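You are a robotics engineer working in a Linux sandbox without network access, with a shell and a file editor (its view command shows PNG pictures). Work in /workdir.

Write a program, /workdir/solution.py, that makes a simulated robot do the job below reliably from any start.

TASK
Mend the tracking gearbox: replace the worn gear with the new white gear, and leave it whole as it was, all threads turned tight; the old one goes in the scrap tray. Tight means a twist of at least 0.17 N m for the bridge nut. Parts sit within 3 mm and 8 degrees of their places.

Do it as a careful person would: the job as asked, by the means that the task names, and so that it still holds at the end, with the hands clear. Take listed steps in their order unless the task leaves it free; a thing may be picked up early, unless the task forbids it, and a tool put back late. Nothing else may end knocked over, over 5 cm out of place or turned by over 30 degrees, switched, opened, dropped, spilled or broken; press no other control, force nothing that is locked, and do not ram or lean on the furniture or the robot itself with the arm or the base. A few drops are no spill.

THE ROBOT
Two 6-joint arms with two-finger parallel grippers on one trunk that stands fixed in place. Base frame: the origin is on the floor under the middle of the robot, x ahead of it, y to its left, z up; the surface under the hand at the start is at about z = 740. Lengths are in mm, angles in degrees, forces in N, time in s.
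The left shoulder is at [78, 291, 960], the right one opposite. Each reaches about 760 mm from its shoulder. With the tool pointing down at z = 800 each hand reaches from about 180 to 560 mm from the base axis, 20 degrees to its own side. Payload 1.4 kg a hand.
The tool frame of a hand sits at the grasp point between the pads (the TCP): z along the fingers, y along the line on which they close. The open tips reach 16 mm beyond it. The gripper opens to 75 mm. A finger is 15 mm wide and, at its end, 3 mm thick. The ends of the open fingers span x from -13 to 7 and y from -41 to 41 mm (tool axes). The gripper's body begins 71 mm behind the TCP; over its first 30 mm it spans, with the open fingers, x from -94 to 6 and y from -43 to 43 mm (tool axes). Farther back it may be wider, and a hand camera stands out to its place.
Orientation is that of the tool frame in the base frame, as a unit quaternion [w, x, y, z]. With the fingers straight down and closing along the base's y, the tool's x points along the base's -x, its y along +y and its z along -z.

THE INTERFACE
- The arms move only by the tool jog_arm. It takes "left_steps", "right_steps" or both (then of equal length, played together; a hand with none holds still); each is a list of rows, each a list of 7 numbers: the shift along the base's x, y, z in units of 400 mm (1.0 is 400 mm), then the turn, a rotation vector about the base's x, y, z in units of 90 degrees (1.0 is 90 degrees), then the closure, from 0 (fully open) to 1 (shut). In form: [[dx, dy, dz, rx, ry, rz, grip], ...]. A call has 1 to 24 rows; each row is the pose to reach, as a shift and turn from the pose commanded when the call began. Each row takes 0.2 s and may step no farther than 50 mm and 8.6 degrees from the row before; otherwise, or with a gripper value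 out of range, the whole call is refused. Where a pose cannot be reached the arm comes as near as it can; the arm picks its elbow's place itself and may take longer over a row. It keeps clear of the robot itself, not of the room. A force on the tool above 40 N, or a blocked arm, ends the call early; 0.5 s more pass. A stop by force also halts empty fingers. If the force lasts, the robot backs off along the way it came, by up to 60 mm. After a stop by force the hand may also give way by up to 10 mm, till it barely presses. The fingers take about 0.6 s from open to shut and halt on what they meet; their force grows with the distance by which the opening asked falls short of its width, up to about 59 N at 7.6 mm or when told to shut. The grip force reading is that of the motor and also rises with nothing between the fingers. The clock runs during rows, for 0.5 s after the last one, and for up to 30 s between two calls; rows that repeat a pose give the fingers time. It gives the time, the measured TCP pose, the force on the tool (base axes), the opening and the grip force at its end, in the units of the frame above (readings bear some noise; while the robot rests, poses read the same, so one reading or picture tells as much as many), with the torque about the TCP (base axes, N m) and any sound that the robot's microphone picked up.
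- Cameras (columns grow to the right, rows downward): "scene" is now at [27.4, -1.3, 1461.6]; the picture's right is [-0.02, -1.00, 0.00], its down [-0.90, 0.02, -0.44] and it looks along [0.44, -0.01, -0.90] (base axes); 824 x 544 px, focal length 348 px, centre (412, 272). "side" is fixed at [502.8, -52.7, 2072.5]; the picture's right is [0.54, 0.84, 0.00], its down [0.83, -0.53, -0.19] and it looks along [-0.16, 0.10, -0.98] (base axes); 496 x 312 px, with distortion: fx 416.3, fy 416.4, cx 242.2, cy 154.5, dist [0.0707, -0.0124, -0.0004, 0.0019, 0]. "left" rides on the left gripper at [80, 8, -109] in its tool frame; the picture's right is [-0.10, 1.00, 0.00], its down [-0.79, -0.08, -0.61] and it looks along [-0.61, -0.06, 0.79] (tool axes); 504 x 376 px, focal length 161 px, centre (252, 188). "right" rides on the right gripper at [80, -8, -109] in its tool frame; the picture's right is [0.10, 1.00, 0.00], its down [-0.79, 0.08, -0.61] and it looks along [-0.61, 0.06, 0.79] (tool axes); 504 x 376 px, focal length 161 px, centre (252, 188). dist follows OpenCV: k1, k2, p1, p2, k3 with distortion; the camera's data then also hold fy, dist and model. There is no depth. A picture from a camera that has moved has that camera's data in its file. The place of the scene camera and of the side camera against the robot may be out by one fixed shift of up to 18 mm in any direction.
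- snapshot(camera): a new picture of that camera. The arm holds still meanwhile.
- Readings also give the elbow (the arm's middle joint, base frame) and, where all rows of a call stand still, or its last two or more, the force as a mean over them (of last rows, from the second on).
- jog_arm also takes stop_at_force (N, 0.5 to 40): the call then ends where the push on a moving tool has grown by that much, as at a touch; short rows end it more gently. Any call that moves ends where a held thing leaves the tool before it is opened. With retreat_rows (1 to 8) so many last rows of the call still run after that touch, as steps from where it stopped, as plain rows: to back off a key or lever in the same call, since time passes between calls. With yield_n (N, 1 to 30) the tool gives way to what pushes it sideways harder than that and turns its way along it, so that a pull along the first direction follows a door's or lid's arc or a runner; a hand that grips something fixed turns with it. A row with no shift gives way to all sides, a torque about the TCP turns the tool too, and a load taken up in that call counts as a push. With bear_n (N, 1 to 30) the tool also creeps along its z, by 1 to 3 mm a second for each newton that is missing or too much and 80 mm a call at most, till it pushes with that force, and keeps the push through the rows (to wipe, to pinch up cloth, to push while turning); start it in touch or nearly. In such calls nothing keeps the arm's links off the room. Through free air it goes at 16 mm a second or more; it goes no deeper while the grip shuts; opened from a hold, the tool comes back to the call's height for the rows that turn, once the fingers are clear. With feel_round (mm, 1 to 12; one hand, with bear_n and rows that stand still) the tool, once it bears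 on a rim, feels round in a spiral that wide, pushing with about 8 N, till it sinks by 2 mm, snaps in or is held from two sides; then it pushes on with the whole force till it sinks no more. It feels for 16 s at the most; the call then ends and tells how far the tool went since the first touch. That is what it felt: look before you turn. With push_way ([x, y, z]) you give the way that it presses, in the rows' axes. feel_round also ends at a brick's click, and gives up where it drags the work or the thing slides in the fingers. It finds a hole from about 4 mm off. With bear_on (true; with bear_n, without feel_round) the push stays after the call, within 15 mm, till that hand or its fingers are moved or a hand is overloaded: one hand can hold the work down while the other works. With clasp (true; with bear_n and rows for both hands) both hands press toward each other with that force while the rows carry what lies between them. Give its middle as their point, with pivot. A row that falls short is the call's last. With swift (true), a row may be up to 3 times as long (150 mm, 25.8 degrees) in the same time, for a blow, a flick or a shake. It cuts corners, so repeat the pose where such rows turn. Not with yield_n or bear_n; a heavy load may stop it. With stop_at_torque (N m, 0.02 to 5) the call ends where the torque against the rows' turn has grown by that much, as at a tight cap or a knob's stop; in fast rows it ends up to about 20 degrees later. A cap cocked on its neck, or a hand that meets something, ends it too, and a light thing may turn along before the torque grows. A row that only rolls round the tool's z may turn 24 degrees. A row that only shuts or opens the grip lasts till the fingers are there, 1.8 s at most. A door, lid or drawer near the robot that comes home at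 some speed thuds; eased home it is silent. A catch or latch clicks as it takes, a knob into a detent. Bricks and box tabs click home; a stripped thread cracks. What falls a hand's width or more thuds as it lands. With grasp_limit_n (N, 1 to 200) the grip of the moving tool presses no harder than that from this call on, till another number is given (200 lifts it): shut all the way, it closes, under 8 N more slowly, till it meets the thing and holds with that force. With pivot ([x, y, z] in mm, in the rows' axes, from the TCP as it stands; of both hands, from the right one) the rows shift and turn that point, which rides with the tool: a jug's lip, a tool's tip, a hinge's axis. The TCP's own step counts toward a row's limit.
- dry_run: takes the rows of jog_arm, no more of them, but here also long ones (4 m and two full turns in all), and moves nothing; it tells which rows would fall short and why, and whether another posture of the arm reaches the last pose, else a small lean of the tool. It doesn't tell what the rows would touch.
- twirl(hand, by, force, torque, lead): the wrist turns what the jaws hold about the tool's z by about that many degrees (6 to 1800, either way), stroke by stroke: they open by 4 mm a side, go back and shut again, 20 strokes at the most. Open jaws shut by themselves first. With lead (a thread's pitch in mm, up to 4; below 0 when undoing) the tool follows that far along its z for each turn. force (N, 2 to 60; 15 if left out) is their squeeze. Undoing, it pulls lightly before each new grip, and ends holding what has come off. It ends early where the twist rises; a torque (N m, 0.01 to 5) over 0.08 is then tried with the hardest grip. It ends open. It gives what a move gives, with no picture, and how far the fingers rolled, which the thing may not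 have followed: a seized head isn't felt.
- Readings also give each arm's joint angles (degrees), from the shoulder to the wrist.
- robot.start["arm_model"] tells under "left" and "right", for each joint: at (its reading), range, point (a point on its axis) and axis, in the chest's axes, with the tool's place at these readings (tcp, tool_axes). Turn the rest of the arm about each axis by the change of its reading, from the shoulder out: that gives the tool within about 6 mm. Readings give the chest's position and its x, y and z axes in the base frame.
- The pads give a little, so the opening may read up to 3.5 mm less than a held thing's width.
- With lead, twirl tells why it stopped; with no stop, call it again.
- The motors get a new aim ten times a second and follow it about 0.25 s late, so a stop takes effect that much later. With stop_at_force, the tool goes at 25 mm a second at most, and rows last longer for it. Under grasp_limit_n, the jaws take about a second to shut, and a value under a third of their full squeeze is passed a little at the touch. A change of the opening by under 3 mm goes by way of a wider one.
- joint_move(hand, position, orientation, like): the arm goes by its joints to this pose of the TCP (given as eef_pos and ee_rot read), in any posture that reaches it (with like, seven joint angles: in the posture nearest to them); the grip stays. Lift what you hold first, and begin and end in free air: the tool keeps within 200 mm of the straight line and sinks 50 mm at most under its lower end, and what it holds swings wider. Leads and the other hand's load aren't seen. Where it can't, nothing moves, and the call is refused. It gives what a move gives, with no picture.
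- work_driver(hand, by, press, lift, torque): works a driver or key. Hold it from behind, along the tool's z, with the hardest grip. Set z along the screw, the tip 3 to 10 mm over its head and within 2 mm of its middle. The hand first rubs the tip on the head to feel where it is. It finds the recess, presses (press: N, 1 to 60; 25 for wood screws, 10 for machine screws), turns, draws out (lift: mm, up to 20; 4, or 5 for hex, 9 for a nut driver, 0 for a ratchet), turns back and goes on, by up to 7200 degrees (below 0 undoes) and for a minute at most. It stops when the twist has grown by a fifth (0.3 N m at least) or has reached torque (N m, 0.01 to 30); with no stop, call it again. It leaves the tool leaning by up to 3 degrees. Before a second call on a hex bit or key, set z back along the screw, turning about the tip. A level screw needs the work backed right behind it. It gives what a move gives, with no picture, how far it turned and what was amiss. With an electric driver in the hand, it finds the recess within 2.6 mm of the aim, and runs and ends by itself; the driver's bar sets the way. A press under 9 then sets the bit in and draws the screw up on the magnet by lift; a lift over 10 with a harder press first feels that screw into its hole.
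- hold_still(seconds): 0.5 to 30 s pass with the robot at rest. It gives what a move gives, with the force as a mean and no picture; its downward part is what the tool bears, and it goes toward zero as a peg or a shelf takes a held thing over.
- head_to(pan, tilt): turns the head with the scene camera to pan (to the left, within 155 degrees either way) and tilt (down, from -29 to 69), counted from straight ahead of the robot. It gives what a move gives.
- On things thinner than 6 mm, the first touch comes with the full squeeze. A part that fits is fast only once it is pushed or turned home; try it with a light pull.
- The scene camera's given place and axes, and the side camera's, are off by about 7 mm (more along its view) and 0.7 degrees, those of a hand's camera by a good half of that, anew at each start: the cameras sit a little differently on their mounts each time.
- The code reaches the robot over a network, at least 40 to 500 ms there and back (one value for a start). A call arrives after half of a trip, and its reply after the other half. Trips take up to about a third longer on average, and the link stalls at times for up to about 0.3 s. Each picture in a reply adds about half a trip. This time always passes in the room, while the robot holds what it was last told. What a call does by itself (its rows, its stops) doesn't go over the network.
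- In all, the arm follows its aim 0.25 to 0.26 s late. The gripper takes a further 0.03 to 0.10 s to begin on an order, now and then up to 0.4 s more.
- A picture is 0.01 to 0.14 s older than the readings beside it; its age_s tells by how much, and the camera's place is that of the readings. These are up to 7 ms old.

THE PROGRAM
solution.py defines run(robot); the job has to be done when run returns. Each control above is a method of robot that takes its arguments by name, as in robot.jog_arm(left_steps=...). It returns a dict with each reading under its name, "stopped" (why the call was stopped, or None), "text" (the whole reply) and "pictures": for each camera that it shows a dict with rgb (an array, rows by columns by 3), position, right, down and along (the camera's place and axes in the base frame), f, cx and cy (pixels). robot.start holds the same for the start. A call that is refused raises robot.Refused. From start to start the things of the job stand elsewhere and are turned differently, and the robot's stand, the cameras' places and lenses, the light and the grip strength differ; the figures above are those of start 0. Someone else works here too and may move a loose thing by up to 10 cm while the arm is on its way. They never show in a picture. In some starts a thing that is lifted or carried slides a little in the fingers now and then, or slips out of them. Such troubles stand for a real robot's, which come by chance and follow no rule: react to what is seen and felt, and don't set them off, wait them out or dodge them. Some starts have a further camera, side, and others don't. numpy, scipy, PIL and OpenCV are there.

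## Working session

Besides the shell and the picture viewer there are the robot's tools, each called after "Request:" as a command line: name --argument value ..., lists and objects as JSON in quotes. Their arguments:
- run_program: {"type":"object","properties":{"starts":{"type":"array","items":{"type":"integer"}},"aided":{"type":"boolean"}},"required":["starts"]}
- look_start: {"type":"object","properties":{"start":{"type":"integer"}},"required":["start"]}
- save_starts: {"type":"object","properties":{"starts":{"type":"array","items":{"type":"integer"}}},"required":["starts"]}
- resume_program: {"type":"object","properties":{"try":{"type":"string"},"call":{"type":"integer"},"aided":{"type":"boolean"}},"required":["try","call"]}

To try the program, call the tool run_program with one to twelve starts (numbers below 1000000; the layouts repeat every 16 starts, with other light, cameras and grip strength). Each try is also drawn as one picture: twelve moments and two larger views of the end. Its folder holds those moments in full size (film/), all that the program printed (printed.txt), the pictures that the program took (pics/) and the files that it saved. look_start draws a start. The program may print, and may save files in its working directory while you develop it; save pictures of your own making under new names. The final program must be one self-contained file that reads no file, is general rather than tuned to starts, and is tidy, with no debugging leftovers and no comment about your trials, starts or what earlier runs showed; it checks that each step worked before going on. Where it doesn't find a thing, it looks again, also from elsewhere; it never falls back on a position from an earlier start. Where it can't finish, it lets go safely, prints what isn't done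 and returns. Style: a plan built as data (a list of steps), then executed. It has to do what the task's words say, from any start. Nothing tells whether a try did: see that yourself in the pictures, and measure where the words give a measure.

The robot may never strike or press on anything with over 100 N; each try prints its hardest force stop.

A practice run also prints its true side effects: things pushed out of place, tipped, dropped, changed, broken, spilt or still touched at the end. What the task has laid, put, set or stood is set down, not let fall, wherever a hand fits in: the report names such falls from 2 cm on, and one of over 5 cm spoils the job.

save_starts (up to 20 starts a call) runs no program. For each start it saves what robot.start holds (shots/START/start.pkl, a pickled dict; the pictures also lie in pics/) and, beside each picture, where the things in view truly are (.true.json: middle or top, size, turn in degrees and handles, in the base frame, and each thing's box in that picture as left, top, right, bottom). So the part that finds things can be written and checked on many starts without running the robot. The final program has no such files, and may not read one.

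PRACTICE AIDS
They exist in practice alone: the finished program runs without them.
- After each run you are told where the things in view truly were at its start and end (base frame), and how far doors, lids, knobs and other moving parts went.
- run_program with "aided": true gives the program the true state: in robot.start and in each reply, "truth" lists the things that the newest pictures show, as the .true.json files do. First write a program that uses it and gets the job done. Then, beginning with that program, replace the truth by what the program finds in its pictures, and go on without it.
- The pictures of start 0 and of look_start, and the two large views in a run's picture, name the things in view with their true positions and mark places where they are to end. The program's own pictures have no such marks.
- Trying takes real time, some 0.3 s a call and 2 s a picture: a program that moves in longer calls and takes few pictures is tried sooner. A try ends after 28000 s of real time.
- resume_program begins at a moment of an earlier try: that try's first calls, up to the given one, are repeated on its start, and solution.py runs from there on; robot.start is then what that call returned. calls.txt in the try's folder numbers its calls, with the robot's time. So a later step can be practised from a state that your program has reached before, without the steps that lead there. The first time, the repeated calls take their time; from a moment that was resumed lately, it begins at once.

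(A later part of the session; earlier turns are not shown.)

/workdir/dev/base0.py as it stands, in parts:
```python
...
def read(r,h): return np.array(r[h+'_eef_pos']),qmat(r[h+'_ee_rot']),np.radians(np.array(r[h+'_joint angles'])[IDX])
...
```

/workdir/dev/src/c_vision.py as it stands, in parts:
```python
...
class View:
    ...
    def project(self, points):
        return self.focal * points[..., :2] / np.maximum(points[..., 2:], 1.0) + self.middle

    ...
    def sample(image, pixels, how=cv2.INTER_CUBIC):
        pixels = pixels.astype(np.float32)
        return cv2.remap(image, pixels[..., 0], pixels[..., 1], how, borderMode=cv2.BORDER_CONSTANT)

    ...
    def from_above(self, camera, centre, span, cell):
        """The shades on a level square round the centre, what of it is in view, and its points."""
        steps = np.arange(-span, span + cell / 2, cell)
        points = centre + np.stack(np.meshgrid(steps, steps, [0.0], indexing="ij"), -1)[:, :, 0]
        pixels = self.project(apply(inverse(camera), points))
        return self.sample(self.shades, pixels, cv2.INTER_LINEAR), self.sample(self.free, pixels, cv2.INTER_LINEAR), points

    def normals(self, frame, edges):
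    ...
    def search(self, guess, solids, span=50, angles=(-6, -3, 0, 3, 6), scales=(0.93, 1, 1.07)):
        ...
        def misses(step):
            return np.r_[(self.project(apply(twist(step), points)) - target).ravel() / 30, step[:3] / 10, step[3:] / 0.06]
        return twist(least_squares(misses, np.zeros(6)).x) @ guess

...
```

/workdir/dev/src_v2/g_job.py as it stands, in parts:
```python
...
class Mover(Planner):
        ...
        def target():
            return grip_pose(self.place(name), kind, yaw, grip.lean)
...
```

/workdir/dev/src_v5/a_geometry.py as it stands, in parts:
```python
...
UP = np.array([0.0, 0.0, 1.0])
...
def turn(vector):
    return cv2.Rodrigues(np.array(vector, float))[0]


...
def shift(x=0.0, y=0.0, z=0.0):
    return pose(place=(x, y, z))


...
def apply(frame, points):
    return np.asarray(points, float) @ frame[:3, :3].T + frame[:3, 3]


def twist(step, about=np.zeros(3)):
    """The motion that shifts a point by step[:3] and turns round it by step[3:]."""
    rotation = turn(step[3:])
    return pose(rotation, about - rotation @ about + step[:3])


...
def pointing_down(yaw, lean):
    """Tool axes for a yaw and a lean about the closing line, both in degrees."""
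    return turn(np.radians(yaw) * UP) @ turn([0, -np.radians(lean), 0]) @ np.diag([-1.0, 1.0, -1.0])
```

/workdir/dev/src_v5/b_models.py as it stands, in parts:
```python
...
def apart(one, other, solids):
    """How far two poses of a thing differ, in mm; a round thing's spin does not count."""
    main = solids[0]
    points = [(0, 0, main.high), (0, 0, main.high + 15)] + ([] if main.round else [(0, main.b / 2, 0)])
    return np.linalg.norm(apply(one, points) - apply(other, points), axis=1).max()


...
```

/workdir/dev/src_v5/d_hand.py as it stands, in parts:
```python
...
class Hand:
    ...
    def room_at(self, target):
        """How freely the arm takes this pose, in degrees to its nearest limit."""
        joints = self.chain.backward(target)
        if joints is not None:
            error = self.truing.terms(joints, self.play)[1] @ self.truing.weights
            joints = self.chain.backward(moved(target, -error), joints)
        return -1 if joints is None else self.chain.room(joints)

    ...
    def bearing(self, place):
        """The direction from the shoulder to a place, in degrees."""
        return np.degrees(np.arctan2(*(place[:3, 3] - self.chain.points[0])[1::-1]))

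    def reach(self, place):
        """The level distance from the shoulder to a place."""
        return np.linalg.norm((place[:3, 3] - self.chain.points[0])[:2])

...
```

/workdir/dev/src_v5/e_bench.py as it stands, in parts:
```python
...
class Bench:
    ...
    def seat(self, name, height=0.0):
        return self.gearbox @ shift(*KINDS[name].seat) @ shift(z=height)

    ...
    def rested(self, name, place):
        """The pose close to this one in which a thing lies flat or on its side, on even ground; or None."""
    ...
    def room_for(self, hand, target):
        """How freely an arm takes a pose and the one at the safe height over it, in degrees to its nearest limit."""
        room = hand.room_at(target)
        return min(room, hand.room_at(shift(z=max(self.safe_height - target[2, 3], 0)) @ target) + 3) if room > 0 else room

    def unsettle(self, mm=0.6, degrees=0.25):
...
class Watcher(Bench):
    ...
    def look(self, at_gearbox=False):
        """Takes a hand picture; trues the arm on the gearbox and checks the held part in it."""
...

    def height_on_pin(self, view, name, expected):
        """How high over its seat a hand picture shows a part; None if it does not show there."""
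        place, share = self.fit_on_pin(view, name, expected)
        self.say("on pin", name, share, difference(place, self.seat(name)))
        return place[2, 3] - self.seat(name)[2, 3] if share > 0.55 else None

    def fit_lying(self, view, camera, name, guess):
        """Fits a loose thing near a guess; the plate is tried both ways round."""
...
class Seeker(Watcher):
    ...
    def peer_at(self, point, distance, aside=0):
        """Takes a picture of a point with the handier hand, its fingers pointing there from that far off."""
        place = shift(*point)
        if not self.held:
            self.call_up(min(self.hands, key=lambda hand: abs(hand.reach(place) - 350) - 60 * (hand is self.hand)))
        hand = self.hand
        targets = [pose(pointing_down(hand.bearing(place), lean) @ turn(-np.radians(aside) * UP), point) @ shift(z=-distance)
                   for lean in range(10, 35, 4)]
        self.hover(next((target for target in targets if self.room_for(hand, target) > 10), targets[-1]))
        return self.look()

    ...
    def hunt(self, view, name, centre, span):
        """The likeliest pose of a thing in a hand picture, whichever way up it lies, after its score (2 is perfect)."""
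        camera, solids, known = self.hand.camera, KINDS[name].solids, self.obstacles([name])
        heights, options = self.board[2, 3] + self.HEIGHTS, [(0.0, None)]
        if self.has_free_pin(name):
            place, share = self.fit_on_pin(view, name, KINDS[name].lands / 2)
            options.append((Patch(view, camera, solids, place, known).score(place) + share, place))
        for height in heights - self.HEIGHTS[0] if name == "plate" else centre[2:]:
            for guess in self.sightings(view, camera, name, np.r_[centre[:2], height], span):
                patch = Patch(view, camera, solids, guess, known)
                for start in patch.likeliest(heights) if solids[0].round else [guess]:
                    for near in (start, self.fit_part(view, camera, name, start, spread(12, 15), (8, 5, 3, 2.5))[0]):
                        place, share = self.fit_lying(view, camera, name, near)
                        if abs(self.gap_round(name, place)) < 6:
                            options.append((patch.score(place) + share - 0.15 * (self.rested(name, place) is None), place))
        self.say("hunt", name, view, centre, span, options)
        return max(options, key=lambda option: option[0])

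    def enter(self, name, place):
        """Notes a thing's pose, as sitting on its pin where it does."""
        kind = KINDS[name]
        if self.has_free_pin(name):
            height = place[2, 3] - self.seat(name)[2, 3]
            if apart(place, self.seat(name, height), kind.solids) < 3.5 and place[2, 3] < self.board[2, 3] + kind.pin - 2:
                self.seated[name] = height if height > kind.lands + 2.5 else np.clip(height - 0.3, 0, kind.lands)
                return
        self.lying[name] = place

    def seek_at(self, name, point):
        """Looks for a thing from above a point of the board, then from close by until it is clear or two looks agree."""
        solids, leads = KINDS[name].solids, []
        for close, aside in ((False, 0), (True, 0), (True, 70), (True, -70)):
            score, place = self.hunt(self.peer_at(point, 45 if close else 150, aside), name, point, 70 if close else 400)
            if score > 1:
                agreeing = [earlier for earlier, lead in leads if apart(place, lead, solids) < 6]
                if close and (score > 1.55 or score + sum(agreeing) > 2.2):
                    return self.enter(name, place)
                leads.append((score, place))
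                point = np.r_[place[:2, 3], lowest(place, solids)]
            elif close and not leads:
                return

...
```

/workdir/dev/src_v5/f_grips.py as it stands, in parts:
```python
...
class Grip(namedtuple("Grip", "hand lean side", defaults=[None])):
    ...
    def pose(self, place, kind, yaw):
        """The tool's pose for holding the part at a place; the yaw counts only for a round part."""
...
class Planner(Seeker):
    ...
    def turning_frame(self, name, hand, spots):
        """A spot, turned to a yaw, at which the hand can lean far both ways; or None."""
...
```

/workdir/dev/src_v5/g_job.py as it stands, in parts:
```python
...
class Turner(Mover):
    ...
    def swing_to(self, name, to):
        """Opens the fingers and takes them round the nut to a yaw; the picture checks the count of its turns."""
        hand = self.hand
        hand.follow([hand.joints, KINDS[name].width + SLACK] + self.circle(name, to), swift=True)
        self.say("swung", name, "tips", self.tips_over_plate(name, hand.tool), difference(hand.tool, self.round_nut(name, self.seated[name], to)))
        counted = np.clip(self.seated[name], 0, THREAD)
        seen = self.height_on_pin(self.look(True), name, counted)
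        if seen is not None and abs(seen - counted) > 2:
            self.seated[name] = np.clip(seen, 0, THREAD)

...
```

```bash
cd /workdir; cat dev/src/f_grips.py; cat dev/src/a_geometry.py
```

```text
# ---------------------------------------------------------------- choosing grips and spots

SLACK = 14.0  # how much wider than a part the fingers open round it
LEANS = (10, 18, 2, 26, -6, 34, 42)
ALL_LEANS = range(-175, 181, 5)


class Grip(namedtuple("Grip", "hand lean side", defaults=[None])):
    """A way to hold a part.

    lean: of the tool against the part's axis, about the closing line; side: the
    tool's yaw against a long part's. Both are in degrees, as are all yaws.
    """

    @property
    def on_rim(self):
        return abs(self.lean) > 50

    def width(self, kind):
        return 2 * kind.solids[0].a - 1 if self.on_rim else kind.width

    def pose(self, place, kind, yaw):
        """The tool's pose for holding the part at a place; the yaw counts only for a round part."""
        closing = -np.sign(self.side) * place[:3, 0] if self.side else pointing_down(yaw, 0)[:, 1]
        axis, across = place[:3, 2], np.cross(closing, place[:3, 2])
        across /= np.linalg.norm(across)
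        rotation = np.c_[across, np.cross(axis, across), axis] @ pointing_down(0, self.lean)
        if not self.on_rim:
            tips = apply(place, (0, 0, kind.tips + 5 * abs(np.sin(np.radians(self.lean)))))
            return pose(rotation, tips - rotation @ (1 - abs(self.lean) / 12, 0, TIP))
        target = pose(rotation, middle_of(place, kind.solids) - rotation @ (-1, 0, 10))
        tips = apply(target, [(-8, 0, TIP), (7, 0, TIP)])[:, 2].min()
        return shift(z=max(0, lowest(place, kind.solids) + 1 - tips)) @ target

    def yaws(self, place):
        """The tool's yaws worth trying at a place, each with its cost."""
        if self.side:
            return [(0, 0)]
        if abs(place[2, 2]) < 0.7:
            return [(0, np.degrees(np.arctan2(place[1, 2], place[0, 2])) + half) for half in (0, 180)]
        return [(0.06 * abs(aside), self.hand.bearing(place) + aside) for aside in sorted(range(-96, 97, 16), key=abs)]


# How a nut is turned: the grip and the tool's yaws at the ends and the middle of a stroke.
Swing = namedtuple("Swing", "grip low middle high")


class Planner(Seeker):
    """Chooses hands, grips and spots on the board by reach and by clearance."""

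    def awkwardness(self, name, grip, place, yaw):
        """The cost of holding a part so; infinite where the arm or the room forbids it."""
        hand, target = grip.hand, grip.pose(place, KINDS[name], yaw)
        room = self.room_for(hand, target) if target[2, 2] < -0.55 else 0
        if room <= 6:
            return np.inf
        shape = hand_points(grip.width(KINDS[name]) + SLACK)
        points = apply(target, shape)
        gap = clearance(points, self.obstacles([name]) + [(self.board, BEHIND_BOARD)])
        over_board = clearance(points - 8 * np.outer(shape[:, 2] < -50, UP), [(self.board, [BOARD, TABLE])])
        near_body = points[:, 0].min() < BODY_FRONT
        if gap < 2 or over_board < -3.5 or near_body and hand.meets_body(target):
            return np.inf
        return max(0, 22 - room) + 3 * max(0, 7 - gap) + 4 * near_body + 0.02 * hand.reach(place)

    def rate(self, name, grip, place):
        """The least cost of a grip on a part at the place, and the tool's yaw that gives it."""
        best = (np.inf, 0.0)
        for cost, yaw in grip.yaws(place):
            if cost + 0.02 * grip.hand.reach(place) < best[0]:
                best = min(best, (cost + self.awkwardness(name, grip, place, yaw), yaw))
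        return best

    def yaw_for(self, name, grip, place):
        cost, yaw = self.rate(name, grip, place)
        if cost == np.inf:
            raise Trouble(f"the {grip.hand.side} hand cannot hold the {name} there")
        return yaw

    def choose_grips(self, name, places, count=1, leans=LEANS):
        """The best grips that serve at all of the part's places, each with its cost."""
        found = []
        for lean in leans:
            for hand in self.hands:
                for side in (None,) if KINDS[name].solids[0].round else (-90, 90):
                    grip = Grip(hand, lean, side)
                    cost = 0.5 * abs(lean - LEANS[0]) + 3 * (hand is not self.hand) + 8 * self.snags[grip]
                    limit = found[-1][0] if len(found) == count else np.inf
                    for place in places:
                        cost += self.rate(name, grip, place)[0] if cost < limit else 0
                    if cost < limit:
                        found = sorted(found + [(cost, grip)], key=lambda item: item[0])[:count]
        return found

    def choose_swing(self, name):
        """The swing that turns a nut through the longest stroke."""
        options, place = [], self.seat(name, THREAD)
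        for hand in self.hands:
            bearing = hand.bearing(place)
            for lean in (8, 16, 24, 32):
                grip = Grip(hand, lean)

                def fits(aside):
                    return hand.room_at(grip.pose(shift(z=10) @ place, KINDS[name], bearing + aside)) > 10
                left, right = (next((aside - 10 for aside in range(0, 101, 10) if not fits(way * aside)), 100)
                               for way in (1, -1))
                swing = Swing(grip, bearing - right, bearing + (left - right) / 2, bearing + left)
                if left + right >= 70 and self.awkwardness(name, grip, place, swing.middle) < np.inf:
                    options.append((2 * lean - left - right + 0.1 * hand.reach(place), swing))
        if not options:
            raise Trouble(f"no hand can turn the {name}")
        return min(options, key=lambda option: option[0])[1]

    def free_spots(self, name):
        """Places on the board where the part would lie clear of everything and of the spots kept for others."""
        solids, others, spots = KINDS[name].solids, self.obstacles([name]), []
        others += [(spot, KINDS[other].solids) for other, spot in self.kept.items() if other != name]
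        shape = np.vstack([footprint(solids, 14) * (1, 1, 0) + height * UP for height in (5, 26)])
        for yaw in (0,) if solids[0].round else (0, -90, 90):
            for x in np.arange(BOARD.x - BOARD.a + 25, 100, 12):
                for y in np.arange(-280, 281, 20):
                    spot = self.board @ pose(turn(np.radians(yaw) * UP), (x, y, 0))
                    points = apply(spot, shape)
                    if inside(BOARD, self.board, points).min() > 6 and clearance(points, others) > 16:
                        spots.append(spot)
        return spots

    def choose_move(self, name, source, held_by=None, goal=None):
        """A grip for the part at its source (unless it is held) and a free spot that this grip serves too.

        With a goal, some grip must lead on from the spot to there.
        """
        spots, best = self.free_spots(name), (np.inf, None, None)
        for cost, grip in [(0, held_by)] if held_by else self.choose_grips(name, [source], 6):
            detours = [0.03 * np.linalg.norm(difference(spot, source if goal is None else goal) * (1, 1, 0, 0, 0, 60))
                       + 0.06 * abs(np.clip(reach, 280, 400) - reach) for spot in spots for reach in [grip.hand.reach(spot)]]
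            for k in np.argsort(detours)[:40]:
                total = 2 * cost + detours[k]
                total += self.rate(name, grip, spots[k])[0] if total + 7 < best[0] else np.inf
                if total < best[0] and (goal is None or self.choose_grips(name, [spots[k], goal])):
                    best = (total, grip, spots[k])
        return best[1:] if best[1] else self.choose_turn(name, source, held_by, spots)

    def keep_spot(self, name):
        """Keeps a spot free for a part of the gearbox."""
        self.kept[name] = self.choose_move(name, self.seat(name))[1]

    def turning_frame(self, name, hand, spots):
        """A spot, turned to a yaw, at which the hand can lean far both ways; or None."""
        best = (np.inf, None)
        for spot in sorted(spots, key=lambda spot: abs(hand.reach(spot) - 310))[:120:2]:
            for yaw in hand.bearing(spot) + np.array([-80, 80, -70, 70, -90, 90]):
                cost = self.awkwardness(name, Grip(hand, -40), spot, yaw)
                cost += self.awkwardness(name, Grip(hand, 45), spot, yaw) if cost < best[0] else 0
                if cost < best[0]:
                    best = (cost, pose(turn(np.radians(yaw) * UP), spot[:3, 3]))
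            if best[0] < 25:
                break
        return best[1]

    def choose_turn(self, name, source, held_by, spots):
        """For a round part that no ordinary grip stands up: another grip, and a resting pose as near upright as can be."""
        solids = KINDS[name].solids
        grips = [held_by] if held_by else [grip for _, grip in self.choose_grips(name, [source], 40, ALL_LEANS)]
        frames = {hand: self.turning_frame(name, hand, spots) for hand in {grip.hand for grip in grips} if solids[0].round}
        for rest, off, sign, grip in product((0, 90, 180), (0, -5, 5, -10, 10, -15), (1, -1), grips):
            frame = frames.get(grip.hand)
            if frame is not None:
                place = frame @ pose(turn((0, sign * np.radians(rest + off), 0)))
                place[2, 3] += frame[2, 3] - lowest(place, solids)
                if self.awkwardness(name, grip, place, np.degrees(heading(frame))) < np.inf:
                    return grip, place
        if not held_by:
            self.forget(name)
        raise Trouble(f"the {name} cannot be moved to a free spot")


"""Replace the worn gear of the tracking gearbox.

Everything is measured against the gearbox itself: a model of it is fitted to
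the hand cameras' pictures, which tells where the fingers truly are. Lengths
are in mm; angles are in radians unless a name or a comment says degrees.
"""
from collections import Counter, namedtuple
from itertools import product

import cv2
import numpy as np
from scipy.optimize import least_squares
from scipy.spatial.transform import Rotation

UP = np.array([0.0, 0.0, 1.0])


class Trouble(Exception):
    """A step did not work."""


# ---------------------------------------------------------------- geometry

def turn(vector):
    return cv2.Rodrigues(np.array(vector, float))[0]


def turn_of(matrix):
    return Rotation.from_matrix(matrix).as_rotvec()


def pose(rotation=np.eye(3), place=(0, 0, 0)):
    out = np.eye(4)
    out[:3, :3], out[:3, 3] = rotation, place
    return out


def shift(x=0.0, y=0.0, z=0.0):
    return pose(place=(x, y, z))


def inverse(frame):
    return pose(frame[:3, :3].T, -frame[:3, :3].T @ frame[:3, 3])


def apply(frame, points):
    return np.asarray(points, float) @ frame[:3, :3].T + frame[:3, 3]


def twist(step, about=np.zeros(3)):
    """The motion that shifts a point by step[:3] and turns round it by step[3:]."""
    rotation = turn(step[3:])
    return pose(rotation, about - rotation @ about + step[:3])


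def difference(to, start):
    """Shift of the origin and turn from one frame to another."""
    return np.r_[to[:3, 3] - start[:3, 3], turn_of(to[:3, :3] @ start[:3, :3].T)]


def moved(frame, step):
    return twist(step, frame[:3, 3]) @ frame


def skew(v):
    return np.array([[0, -v[2], v[1]], [v[2], 0, -v[0]], [-v[1], v[0], 0]])


def carry(lever):
    """Maps a small shift and turn at one point to those at that point plus lever."""
    out = np.eye(6)
    out[:3, 3:] = -skew(lever)
    return out


def heading(frame):
    return np.arctan2(frame[1, 1], frame[0, 1]) - np.pi / 2


def tilt(frame):
    return np.arccos(np.clip(frame[2, 2], -1, 1))


def aligned(frame, axis, about):
    """The frame turned the shortest way, round a point, so that its z lies along the axis."""
    normal = np.cross(frame[:3, 2], axis)
    angle = np.arctan2(np.linalg.norm(normal), frame[:3, 2] @ axis)
    return twist(np.r_[0, 0, 0, normal * angle / max(np.linalg.norm(normal), 1e-12)], about) @ frame


def level(frame):
    return aligned(frame, UP, frame[:3, 3])


def pointing_down(yaw, lean):
    """Tool axes for a yaw and a lean about the closing line, both in degrees."""
    return turn(np.radians(yaw) * UP) @ turn([0, -np.radians(lean), 0]) @ np.diag([-1.0, 1.0, -1.0])
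```

```bash
cd /workdir; cat dev/src/b_models.py
```

```text
# ---------------------------------------------------------------- shapes of the things

COLOURS = {
    "wood": (165, 135, 92), "dark": (58, 62, 70), "steel": (135, 135, 125), "hole": (45, 45, 42),
    "brass": (150, 110, 22), "orange": (190, 75, 25), "blue": (45, 70, 175), "worn": (98, 76, 46),
    "white": (195, 195, 185), "red": (140, 25, 25),
}

# An upright box (half sizes a, b) or cylinder (radius a). "edges" tells which
# of its edges are worth measuring: its "outline", the rims of its "ends", or None.
Solid = namedtuple("Solid", "round colour x y low high a b edges")


def box(colour, x, y, low, high, a, b, edges="outline"):
    return Solid(False, colour, x, y, low, high, a, b, edges)


def cylinder(colour, x, y, low, high, radius, edges="outline"):
    return Solid(True, colour, x, y, low, high, radius, radius, edges)


def hole(y, depth, radius):
    return cylinder("hole", 0, y, -0.02, depth + 0.02, radius, "ends")


def gear_shape(colour, hub, rim=28.4):
    return [cylinder(colour, 0, 0, 0, 7.5, rim), cylinder(colour, 0, 0, 7.5, 18, hub, None), hole(0, 18, 3.0)]


# The gearbox's frame lies on the board under its middle, y towards the motor.
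POSTS = (105.0, -105.0)
SHAFTS = (24.0, -13.5, -51.0)
STUD_TOP, SHAFT_TOP = 90.0, 76.0
CHASSIS = (
    [box("dark", 0, 0, 24, 30.6, 44.4, 119.3), cylinder("brass", 0, 61.5, 33, 41, 9, None)]
    + [cylinder("steel", 0, y, 30.6, 71, 6.8) for y in POSTS]
    + [cylinder("steel", 0, y, 71, STUD_TOP, 3) for y in POSTS]
    + [cylinder("steel", 0, y, 30.6, SHAFT_TOP, 2.5) for y in SHAFTS]
    + [cylinder("hole", x, y, 0, 24, 9, None) for x in (-35, 35) for y in (-108, 108)]
)
RESTS = [box("wood", 110, y, 0, 10, 22, 4, None) for y in (-50, 50)]
BOARD = box("wood", 30, 0, -50, 0, 160, 330, None)
TABLE = box("wood", 0, 0, -50, -9, 900, 900, None)
SURROUNDS = box("wood", -35, 0, -50, 0, 235, 460, None)  # where a fallen part is sought
BEHIND_BOARD = [box("wood", 305, 0, 0, 260, 100, 330, None)]
NUT = [cylinder("brass", 0, 0, 4.3, 14.8, 12.35), cylinder("brass", 0, 0, 0, 4.3, 7, None), hole(0, 14.8, 3.6)]
PLATE = [box("steel", 0, 0, 0, 6, 12.1, 118.1)] + [hole(y, 6, 3.6) for y in SHAFTS]
TRAY = ([box("red", 0, 0, 0, 4, 53.3, 53.3, None)]
        + [box("red", s * 51.3, 0, 1.5, 24, 2, 50) for s in (-1, 1)]
        + [box("red", 0, s * 51.3, 1.5, 24, 50, 2) for s in (-1, 1)])

PITCH, THREAD = 1.0, 6.0  # of the studs: a nut comes free this high over its seat

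# seat: the part's foot in the gearbox's frame; pin: top of what it slides onto;
# width: across the grip; tips: height of the fingertips over its foot when held;
# lands: how high over its seat it comes to rest when it is put on.
Kind = namedtuple("Kind", "solids seat pin width tips lands", defaults=[None] * 4 + [0.0])
KINDS = {
    "left nut": Kind(NUT, (0, POSTS[0], 77), STUD_TOP, 23.5, 3.5, THREAD),
    "right nut": Kind(NUT, (0, POSTS[1], 77), STUD_TOP, 23.5, 3.5, THREAD),
    "plate": Kind(PLATE, (0, 0, 71), STUD_TOP, 23, 0.0),
    "orange gear": Kind(gear_shape("orange", 7), (0, SHAFTS[2], 51), SHAFT_TOP, 17.5, 9.5),
    "blue gear": Kind(gear_shape("blue", 9), (0, SHAFTS[1], 42), SHAFT_TOP, 17.5, 9.5),
    "worn gear": Kind(gear_shape("worn", 9, 27), (0, SHAFTS[0], 33), SHAFT_TOP, 17.5, 9.5),
    "white gear": Kind(gear_shape("white", 9), (0, SHAFTS[0], 33), SHAFT_TOP, 17.5, 9.5),
    "tray": Kind(TRAY),
}


def offset_solids(solids, by):
    return [s._replace(x=s.x + by[0], y=s.y + by[1], low=s.low + by[2], high=s.high + by[2]) for s in solids]


def middle_of(place, solids):
    """The middle of a thing's widest solid."""
    return apply(place, (0, 0, (solids[0].low + solids[0].high) / 2))


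def lowest(place, solids):
    """The height of a thing's lowest point."""
    slope = np.abs(place[2, :2])
    return min(apply(place, (s.x, s.y, z))[2] - (s.a * np.hypot(*slope) if s.round else slope @ (s.a, s.b))
               for s in solids for z in (s.low, s.high))


def apart(one, other, solids):
    """How far two poses of a thing differ, in mm; a round thing's spin does not count."""
    main = solids[0]
    points = [(0, 0, main.high), (0, 0, main.high + 15)] + ([] if main.round else [(0, main.b / 2, 0)])
    return np.linalg.norm(apply(one, points) - apply(other, points), axis=1).max()


def attitudes():
    """Rotations that point a thing's axis in all directions, about 30 degrees apart."""
    return [turn(bearing * UP) @ turn((0, slant, 0)) for slant in np.radians(np.arange(0, 181, 30))
            for bearing in np.linspace(0, 2 * np.pi, int(11 * np.sin(slant) + 1.5), endpoint=False)]


def footprint(solids, spacing=6.0):
    """Points that cover a thing as seen from above, at the height of its widest solid's top."""
    main = solids[0]
    x, y = np.meshgrid(*(np.linspace(-half, half, int(2 * half / spacing) + 2) for half in (main.a, main.b)))
    if main.round:
        x, y = np.array([x, y]) * np.maximum(np.abs(x), np.abs(y)) / (np.hypot(x, y) + 1e-9)
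    return np.c_[x.ravel(), y.ravel(), np.full(x.size, main.high)]


def skin(solids):
    """Points on the top and bottom faces of a thing's solids."""
    return np.vstack([footprint([s]) * (1, 1, 0) + (s.x, s.y, z) for s in solids if s.colour != "hole" for z in (s.low, s.high)])


def ray_depth(solid, origin, rays):
    """How far along each ray the solid is met (infinite where it is missed)."""
    x, y = origin[0] - solid.x, origin[1] - solid.y
    with np.errstate(divide="ignore", invalid="ignore"):
        spans = [((solid.low - origin[2]) / rays[:, 2], (solid.high - origin[2]) / rays[:, 2])]
        if solid.round:
            a, b = rays[:, 0] ** 2 + rays[:, 1] ** 2, x * rays[:, 0] + y * rays[:, 1]
            root = np.sqrt(b * b - a * (x * x + y * y - solid.a ** 2))
            spans.append(((-b - root) / a, (-b + root) / a))
        else:
            spans.append(((-solid.a - x) / rays[:, 0], (solid.a - x) / rays[:, 0]))
            spans.append(((-solid.b - y) / rays[:, 1], (solid.b - y) / rays[:, 1]))
        enter = np.max([np.minimum(*span) for span in spans], 0)
        leave = np.min([np.maximum(*span) for span in spans], 0)
        return np.where((enter < leave) & (enter > 0), enter, np.inf)


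def inside(solid, frame, points):
    """How far inside a box's rim each point lies, as seen from above."""
    return ((solid.a, solid.b) - np.abs(apply(inverse(frame), points)[..., :2] - (solid.x, solid.y))).min(-1)


def drop_from(point, bodies):
    """How far below a point the first of the bodies lies."""
    down = np.array([[1e-4, 1e-4, -1]])
    return min(ray_depth(solid, apply(inverse(frame), point), down @ frame[:3, :3])[0]
               for frame, solids in bodies for solid in solids)


def clearance(points, bodies):
    """The least distance from any of the points to any solid of the bodies."""
    least = np.inf
    for frame, solids in bodies:
        local = apply(inverse(frame), points)
        for s in solids:
            x, y = np.abs(local[:, 0] - s.x), np.abs(local[:, 1] - s.y)
            z = np.maximum(s.low - local[:, 2], local[:, 2] - s.high)
            gaps = np.c_[np.hypot(x, y) - s.a, z] if s.round else np.c_[x - s.a, y - s.b, z]
            least = min(least, (np.linalg.norm(np.maximum(gaps, 0), axis=1) + np.minimum(gaps.max(1), 0)).min())
    return least


def segment(start, end, outward, count):
    """Points on a straight edge, each with the edge's direction and its outward side."""
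    start, end = np.array(start, float), np.array(end, float)
    along = (end - start) / np.linalg.norm(end - start)
    points = start + (end - start) * ((np.arange(count) + 0.5) / count)[:, None]
    return np.hstack([points, np.tile(np.r_[along, outward], (count, 1))])


def outline(solid, eye, spacing=2.5):
    """Edge points of a solid as seen from the eye, in the form that segment gives."""
    middle = np.array([solid.x, solid.y, (solid.low + solid.high) / 2])
    half = np.array([solid.a, solid.b, (solid.high - solid.low) / 2])
    eye = eye - middle
    rows = []

    def straight(centre, reach, outward):
        count = max(1, int(2 * np.linalg.norm(reach) / spacing))
        rows.append(segment(middle + centre - reach, middle + centre + reach, outward, count))

    if not solid.round:
        axes = np.eye(3)
        for i, j, k in ((0, 1, 2), (0, 2, 1), (1, 2, 0)):
            for si, sj in ((-1, -1), (-1, 1), (1, -1), (1, 1)):
                if (si * eye[i] > half[i]) != (sj * eye[j] > half[j]):
                    outward = si * axes[i] + sj * axes[j]
                    straight(outward * half, axes[k] * half[k], outward)
        return np.vstack(rows)
    angles = np.linspace(0, 2 * np.pi, max(16, int(9 * solid.a / spacing)), endpoint=False)
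    radial = np.c_[np.cos(angles), np.sin(angles), 0 * angles]
    around = np.cross(UP, radial)
    if solid.edges == "ends":
        return np.hstack([middle + radial * solid.a + np.sign(eye[2]) * half[2] * UP, around, radial])
    for end in (-1, 1):
        shown = (radial @ eye > solid.a) != (end * eye[2] > half[2])
        rows.append(np.hstack([middle + radial * solid.a + end * half[2] * UP, around, radial + end * UP])[shown])
    distance = np.hypot(eye[0], eye[1])
    if distance > 1.2 * solid.a:
        for side in (-1, 1):
            angle = np.arctan2(eye[1], eye[0]) + side * np.arccos(solid.a / distance)
            outward = np.array([np.cos(angle), np.sin(angle), 0])
            straight(outward * solid.a, half[2] * UP, outward)
    return np.vstack(rows)


# ---------------------------------------------------------------- shape of the hand (tool frame)

TIP = 15.0
WRIST = (-44, 0, -166)
BODY_FRONT = 175.0  # a hand that comes nearer to the robot than this x may meet its body


def finger_back(z):
    return -8.5 - 0.87 * np.maximum(12.5 - z, 0)


def finger_thickness(z):
    return 2.8 + 0.18 * (14 - z) + 0.24 * np.maximum(-13.5 - z, 0)


def finger_edges(gap):
    """The edges of the two fingers that the hand's own camera sees."""
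    g = gap / 2
    one = np.vstack([
        segment((6, g + 2.7, 13), (6, g + 7.3, -12.5), (0, 1, 0), 14),
        segment((6, g + 8.2, -14.5), (6, g + 21.5, -46.5), (0, 1, 0), 20),
        segment((6, g + 0.3, 14.25), (6, g + 2.5, 14.25), (0, 0, 1), 3),
        segment((4, g - 0.2, 14), (-7, g - 0.2, 14), (0, -1, 0), 5),
        segment((-10.5, g + 0.2, 10.4), (-22, g + 0.35, -2.7), (0, -1, 0), 9)])
    return np.vstack([one, one * np.tile([1, -1, 1], 3)])


def hand_hulls(gap):
    """Corner points of convex pieces that together cover the hand as its camera sees it."""
    hulls = [[(x, y, z) for x in (7, -60) for y in (-75, 75) for z in (-58, -105)]]
    for side in (-1, 1):
        for heights in ((14.3, -13.5), (-13.5, -72)):
            hulls.append([(x, side * (gap / 2 + y), z) for z in heights
                          for x in (6, finger_back(z)) for y in (0, finger_thickness(z))])
    return hulls


def hand_points(gap):
    """Points on the fingers, the gripper's body, the camera and the wrist, to test for clearance."""
    points = [(x, side * (gap / 2 + y), z) for z in np.arange(TIP, -60, -5) for side in (-1, 1)
              for x in np.linspace(finger_back(z), 7, int(-finger_back(z) / 6) + 2)
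              for y in (0, finger_thickness(z))]
    points += [(x, y, -60) for x in np.linspace(-94, 6, 11) for y in np.linspace(-60, 60, 13)]
    points += [(80 + x, y, -109 + z) for x in (-18, 0, 18) for y in (-24, -12, 0, 12, 24) for z in (-18, 0, 18)]
    return np.array(points + [WRIST])
```

```bash
cd /workdir/runs; sed -n 80,130p 020_start51/trace.txt | grep -v " true  \|on pin" | cut -c1-190; grep -h " pull " 020_*/trace.txt 019_*/trace.txt | cut -c1-130 | awk '{print $5,$6}' | tr '\n' ';'
```

```text
  118 swung right nut tips 6.46 [ 1.3 -1.  -0.1  0.2 -0.1  0. ] L gap 37.2 Fz -1 Mz -0.01 | true [   0 -105   89] yaw 74 tilt 0 err [-0.   0.   0.4] mytilt 0.0
  120 stroke right nut 5.31 True tips 6.44 L gap 23.2 Fz -0 Mz -0.12 | true [   0 -105   89] yaw -166 tilt 0 err [-0.   0.   0.7] mytilt 0.0
  123 swung right nut tips 6.78 [ 0.3  0.2 -0.1 -0.   0.1 -0.1] L gap 37.2 Fz 0 Mz 0.05 | true [   0 -105   89] yaw -167 tilt 0 err [-0.   0.   0.7] mytilt 0.0
  125 stroke right nut 5.64 True tips 6.62 L gap 23.2 Fz -1 Mz -0.06 | true [   1 -105   90] yaw -47 tilt 0 err [-1.  0.  0.] mytilt 0.0
  128 swung right nut tips 6.8 [-0.2  0.6 -0.4  0.1  0.3 -0.1] L gap 37.2 Fz 0 Mz 0.05 | true [   1 -105   90] yaw -47 tilt 0 err [-1.  0.  0.] mytilt 0.0
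  130 stroke right nut 5.94 True tips 7.25 L gap 23.2 Fz 0 Mz -0.10 | true [   1 -105   90] yaw 63 tilt 0 err [-1.   0.   0.3] mytilt 0.0
  132 swung right nut tips 6.44 [ 0.8 -0.3 -1.1  0.2 -0.3  0.1] L gap 37.2 Fz 1 Mz 0.02 | true [   1 -105   90] yaw 63 tilt 0 err [-1.   0.   0.3] mytilt 0.0
  134 stroke right nut 6.15 True tips 7.64 L gap 23.9 Fz 1 Mz -0.11 | true [   1 -105   90] yaw 137 tilt 0 err [-1.   0.   0.4] mytilt 0.0
  135 pull right nut 0.73 L gap 23.9 Fz -7 Mz 0.00 | true [   0 -105   90] yaw 137 tilt 0 err [-0.4  0.4  1.1] mytilt 0.2
  136 pull right nut 0.55 groped L gap 23.9 Fz -3 Mz -0.07 | true [  -1 -105   90] yaw 137 tilt 0 err [-1.   0.3  0.8] mytilt 0.8
  139 swung right nut tips 7.54 [ 0.2 -0.2 -0.  -0.1 -0.   0.1] L gap 37.8 Fz -1 Mz 0.02 | true [  -1 -105   90] yaw 137 tilt 0 err [1.  0.  0.4] mytilt 0.0
  141 stroke right nut 6.32 True tips 6.83 L gap 23.2 Fz 0 Mz -0.11 | true [  -1 -105   90] yaw -164 tilt 0 err [1.  0.  0.4] mytilt 0.0
  142 pull right nut 0.85 L gap 23.2 Fz -6 Mz -0.01 | true [  -1 -105   90] yaw -164 tilt 0 err [1.  0.5 1.2] mytilt 0.5
  143 pull right nut 0.39 groped L gap 23.2 Fz -2 Mz -0.02 | true [  -1 -105   90] yaw -164 tilt 0 err [0.5 0.3 0.7] mytilt 0.5
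  146 swung right nut tips 8.07 [ 0.3 -0.5  0.5 -0.1 -0.   0. ] L gap 37.5 Fz -0 Mz 0.03 | true [  -1 -105   90] yaw -165 tilt 0 err [1.  0.  0.4] mytilt 0.0
  148 stroke right nut 6.48 True tips 7.98 L gap 23.2 Fz 2 Mz -0.06 | true [  -1 -105   90] yaw -106 tilt 0 err [1.  0.  0.4] mytilt 0.0
  149 pull right nut 1.32 L gap 23.2 Fz -6 Mz 0.05 | true [  -1 -105   90] yaw -105 tilt 0 err [1.4 0.9 1.7] mytilt 0.3
  150 pull right nut 0.76 groped L gap 23.2 Fz -3 Mz 0.00 | true [  -2 -105   90] yaw -106 tilt 0 err [1.5 0.6 1.1] mytilt 0.7
  153 swung right nut tips 8.22 [-0.3 -0.   0.7 -0.1  0.  -0.1] L gap 37.2 Fz -0 Mz 0.00 | true [  -2 -105   90] yaw -106 tilt 0 err [2.  0.  0.4] mytilt 0.0
  155 stroke right nut 6.17 True tips 8.46 L gap 23.2 Fz 1 Mz -0.05 | true [  -1 -106   90] yaw -46 tilt 0 err [1.  1.  0.4] mytilt 0.0
  156 pull right nut 3.67 L gap 23.2 Fz -2 Mz -0.01 | true [  -2 -105   93] yaw -46 tilt 0 err [1.6 0.8 1. ] mytilt 0.5
  157 pull right nut 6.09 groped L gap 23.2 Fz -0 Mz 0.03 | true [  -2 -106   96] yaw -46 tilt 0 err [1.9 1.9 0.5] mytilt 0.3
  158 slide right nut 22.0 14.89 [-1.9  2.2 -7.   0.4  0.8 -0. ] L gap 23.2 Fz -2 Mz 0.07 | true [  -5 -104   98] yaw -46 tilt 1 err [2.8 2.2 1.3] mytilt 1.0
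  160 slide right nut 22.0 15.36 [-2.1  1.8 -6.5  0.2  0.8  0.1] L gap 23.2 Fz -2 Mz 0.01 | true [  -4 -103   98] yaw -46 tilt 1 err [1.6 0.7 1.8] mytilt 0.9
  162 slide right nut 22.0 16.85 [-1.1  0.3 -5.   0.3  1.  -0.2] L gap 23.2 Fz -2 Mz 0.00 | true [  -3 -104  100] yaw -46 tilt 1 err [1.5 0.2 1.2] mytilt 1.1
  165 hold right nut 0.43 [-0.2 -0.  -0.  -0.  -0.   0. ] 0.0 [-0.2  0.   0.  -0.  -0.1  0. ] L gap 23.2 Fz -2 Mz 0.00 | true [  -6 -103  119] yaw -46 tilt 2 err [2.2 1.1 1. ] mytilt 2.1
  171 hold right nut 0.43 [-0.3  0.  -0.   0.   0.  -0. ] 0.0 [-0.1  0.  -0.3  0.   0.1 -0. ] L gap 23.2 Fz 1 Mz -0.01 | true [-105  -38   34] yaw -46 tilt 0 err [-3.5 -1.1  2. ] mytilt 0.5
  172 down right nut 1.41 L gap 23.2 Fz 4 Mz 0.02 | true [-103  -40    8] yaw -46 tilt 0 err [-3.4  0.7  0.8] mytilt 0.3
  176 confirm right nut True 0.96 L gap 37.2 Fz -2 Mz 0.01 | true [-103  -40    7] yaw -46 tilt 0 err [ 0.6 -0.7  0.5] mytilt 0.0
MARK 2 undo the right nut and lay it aside: call 176, sim 410 s, real 785 s
  180 reach left nut [ -0.1   0.2 -37.1   0.7   0.2   0. ] L gap 37.2 Fz -0 Mz 0.01 | true [  1 105  84] yaw -91 tilt 0 err [-1.  -0.   0.4] mytilt 0.0
  184 home [-0.2 -1.   0.3 -0.3  0.1  0. ]
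9.46 R;9.32 L;17.22 R;14.63 L;0.73 L;0.55 groped;0.85 L;0.39 groped;1.32 L;0.76 groped;3.67 L;6.09 groped;15.82 L;5.64 L;11.29 L;20.66 R;9.79 L;12.46 L;10.35 L;9.31 L;9.09 L;12.33 R;11.12 L;6.61 R;13.76 L;12.45 R;9.37 L;17.02 R;10.12 L;10.99 R;9.79 L;0.61 L;1.54 L;1.6 L;3.31 L;3.36 R;4.6 L;10.94 R;
```

```bash
cd /workdir/dev; python3 - <<'E'
import re
p='src/e_bench.py'; s=open(p).read()
s=s.replace('''    def height_on_pin(self, view, name, expected):
        """How high over its seat a hand picture shows a part; None if it does not show there."""
''','''    def height_on_pin(self, view, name, expected, least_share=0.55):
        """How high over its seat a hand picture shows a part; None if it does not show there clearly enough."""
''').replace("if share > 0.55 else None\n\n    def fit_lying","if share > least_share else None\n\n    def fit_lying")
open(p,'w').write(s)
p='src/g_job.py'; s=open(p).read()
s=s.replace("seen = self.height_on_pin(self.look(True), name, counted)","seen = self.height_on_pin(self.look(True), name, counted, 0.7)")
open(p,'w').write(s)
E
cat > build.sh <<'E'
#!/bin/bash
# build.sh experiment.py -> dev solution ; build.sh (no args) -> final
cd /workdir/dev
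python3 - "$1" <<'P'
import glob, re, sys
parts = [open(f).read().strip("\n") for f in sorted(glob.glob("src/[a-y]_*.py"))]
text = "\n\n\n".join(parts) + "\n"
if sys.argv[1]:
    text += "\n\n" + open("src/z_dev.py").read() + open(sys.argv[1]).read()
else:
    text = "".join(l for l in text.splitlines(True) if not re.match(r" *(self|job)\.say\(", l))
open("../solution.py", "w").write(text)
P
python3 -m py_compile ../solution.py; rm -rf ../__pycache__
E
./build.sh; wc ../solution.py; grep -n "say\|DEV\|truth\|print(" ../solution.py; awk 'length>120' ../solution.py | wc -l; awk 'length>120{print FILENAME": "FNR": "length}' ../solution.py | head -50
```

```text
  2021  12374 100905 ../solution.py
5:are in mm; angles are in radians unless a name or a comment says degrees.
198:def footprint(solids, spacing=6.0):
209:    return np.vstack([footprint([s]) * (1, 1, 0) + (s.x, s.y, z) for s in solids if s.colour != "hole" for z in (s.low, s.high)])
642:        rim = view.project(apply(self.back @ guess, footprint(solids) * (1.7, 1.7 if solids[0].round else 1.2, 1)))
1531:        shape = np.vstack([footprint(solids, 14) * (1, 1, 0) + height * UP for height in (5, 26)])
1852:        """Tightens a nut; if it resists sooner than the count of its turns says, it must do so in another grip too."""
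2018:            print(f"Could not {words}: {trouble}.")
2019:            print("Not done: " + "; ".join(later[0] for later in PLAN[number:]) + ".")
2021:    print("The gearbox is mended.")
12
../solution.py: 209: 129
../solution.py: 435: 123
../solution.py: 539: 122
../solution.py: 1136: 123
../solution.py: 1355: 125
../solution.py: 1377: 123
../solution.py: 1385: 122
../solution.py: 1391: 121
../solution.py: 1394: 121
../solution.py: 1549: 125
../solution.py: 1575: 123
../solution.py: 1578: 123
```

```bash
cd /workdir/dev; cat > lint.py <<'E'
import ast,re,sys,builtins
src=open('/workdir/solution.py').read(); tree=ast.parse(src)
names=[n.id for n in ast.walk(tree) if isinstance(n,ast.Name) and isinstance(n.ctx,ast.Load)]+[n.attr for n in ast.walk(tree) if isinstance(n,ast.Attribute) and isinstance(n.ctx,ast.Load)]
for n in ast.walk(tree):
    if isinstance(n,(ast.FunctionDef,ast.ClassDef)) and n.name not in names and not n.name.startswith('__') and n.name!='run': print('unused def',n.name,n.lineno)
    if isinstance(n,ast.Attribute) and isinstance(n.ctx,ast.Store) and n.attr not in names: print('unused attr',n.attr,n.lineno)
    if isinstance(n,(ast.Import,ast.ImportFrom)):
        for a in n.names:
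            if (a.asname or a.name) not in names: print('unused import',a.name)
    if isinstance(n,ast.FunctionDef):
        loads={m.id for m in ast.walk(n) if isinstance(m,ast.Name) and isinstance(m.ctx,ast.Load)}
        for m in ast.walk(n):
            if isinstance(m,ast.Name) and isinstance(m.ctx,ast.Store) and m.id not in loads and m.id!='_': print('unused var',n.name,m.id,m.lineno)
        for a in n.args.args:
            if a.arg not in loads and a.arg!='self': print('unused arg',n.name,a.arg)
for body in [tree.body]+[c.body for c in tree.body if isinstance(c,ast.ClassDef)]:
    for n in body:
        if isinstance(n,ast.Assign):
            for m in ast.walk(n):
                if isinstance(m,ast.Name) and isinstance(m.ctx,ast.Store) and m.id not in names: print('unused const',m.id)
for i,l in enumerate(src.split('\n'),1):
    if len(l)>120: print('long',i,len(l),l.strip()[:60])
    if l!=l.rstrip(): print('trailing',i)
E
python3 lint.py
```

```text
long 209 129 return np.vstack([footprint([s]) * (1, 1, 0) + (s.x, s.y, z)
long 435 123 return self.sample(self.shades, pixels, cv2.INTER_LINEAR), s
long 539 122 return np.r_[(self.project(apply(twist(step), points)) - tar
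long 1136 123 return min(room, hand.room_at(shift(z=max(self.safe_height -
long 1355 125 targets = [pose(pointing_down(hand.bearing(place), lean) @ t
long 1377 123 options.append((patch.score(place) + share - 0.15 * (self.re
long 1385 122 if apart(place, self.seat(name, height), kind.solids) < 3.5 
long 1391 121 """Looks for a thing from above a point of the board, then f
long 1394 121 score, place = self.hunt(self.peer_at(point, 45 if close els
long 1549 125 + 0.06 * abs(np.clip(reach, 280, 400) - reach) for spot in s
long 1575 123 """For a round part that no ordinary grip stands up: another
long 1578 123 frames = {hand: self.turning_frame(name, hand, spots) for ha
```

```bash
cd /workdir/dev; python3 - <<'E'
def sub(p,a,b):
    p='src/'+p; s=open(p).read(); assert s.count(a)==1,(p,a,s.count(a)); open(p,'w').write(s.replace(a,b))
sub('b_models.py','''+ (s.x, s.y, z) for s in solids if s.colour != "hole" for z in (s.low, s.high)])''','''+ (s.x, s.y, z)
                      for s in solids if s.colour != "hole" for z in (s.low, s.high)])''')
sub('c_vision.py','''        return self.sample(self.shades, pixels, cv2.INTER_LINEAR), self.sample(self.free, pixels, cv2.INTER_LINEAR), points
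''','''        shades, free = (self.sample(image, pixels, cv2.INTER_LINEAR) for image in (self.shades, self.free))
        return shades, free, points
''')
sub('c_vision.py','''            return np.r_[(self.project(apply(twist(step), points)) - target).ravel() / 30, step[:3] / 10, step[3:] / 0.06]
''','''            off = self.project(apply(twist(step), points)) - target
            return np.r_[off.ravel() / 30, step[:3] / 10, step[3:] / 0.06]
''')
sub('e_bench.py','''        room = hand.room_at(target)
        return min(room, hand.room_at(shift(z=max(self.safe_height - target[2, 3], 0)) @ target) + 3) if room > 0 else room
''','''        room, above = hand.room_at(target), shift(z=max(self.safe_height - target[2, 3], 0)) @ target
        return min(room, hand.room_at(above) + 3) if room > 0 else room
''')
sub('e_bench.py','''        targets = [pose(pointing_down(hand.bearing(place), lean) @ turn(-np.radians(aside) * UP), point) @ shift(z=-distance)
                   for lean in range(10, 35, 4)]
''','''        targets = [pose(pointing_down(hand.bearing(place), lean) @ turn(-np.radians(aside) * UP), point)
                   @ shift(z=-distance) for lean in range(10, 35, 4)]
''')
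sub('e_bench.py','''                            options.append((patch.score(place) + share - 0.15 * (self.rested(name, place) is None), place))
''','''                            askew = self.rested(name, place) is None
                            options.append((patch.score(place) + share - 0.15 * askew, place))
''')
sub('e_bench.py','''            if apart(place, self.seat(name, height), kind.solids) < 3.5 and place[2, 3] < self.board[2, 3] + kind.pin - 2:
''','''            in_line = apart(place, self.seat(name, height), kind.solids) < 3.5
            if in_line and place[2, 3] < self.board[2, 3] + kind.pin - 2:
''')
sub('e_bench.py','''"""Looks for a thing from above a point of the board, then from close by until it is clear or two looks agree."""''','''"""Looks for a thing from above a point of the board, then from close by till it is clear or two looks agree."""''')
sub('e_bench.py','''            score, place = self.hunt(self.peer_at(point, 45 if close else 150, aside), name, point, 70 if close else 400)
''','''            view = self.peer_at(point, 45 if close else 150, aside)
            score, place = self.hunt(view, name, point, 70 if close else 400)
''')
sub('f_grips.py','''                       + 0.06 * abs(np.clip(reach, 280, 400) - reach) for spot in spots for reach in [grip.hand.reach(spot)]]
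''','''                       + 0.06 * max(0, abs(grip.hand.reach(spot) - 340) - 60) for spot in spots]
''')
sub('f_grips.py','''"""For a round part that no ordinary grip stands up: another grip, and a resting pose as near upright as can be."""''','''"""For a round part that no ordinary grip stands up: another grip, and the most upright pose to lay it in."""''')
sub('f_grips.py','''        frames = {hand: self.turning_frame(name, hand, spots) for hand in {grip.hand for grip in grips} if solids[0].round}
''','''        hands = {grip.hand for grip in grips if solids[0].round}
        frames = {hand: self.turning_frame(name, hand, spots) for hand in hands}
''')
E
./build.sh; python3 lint.py; cp -r src src_v6
```

```text
(no output)
```

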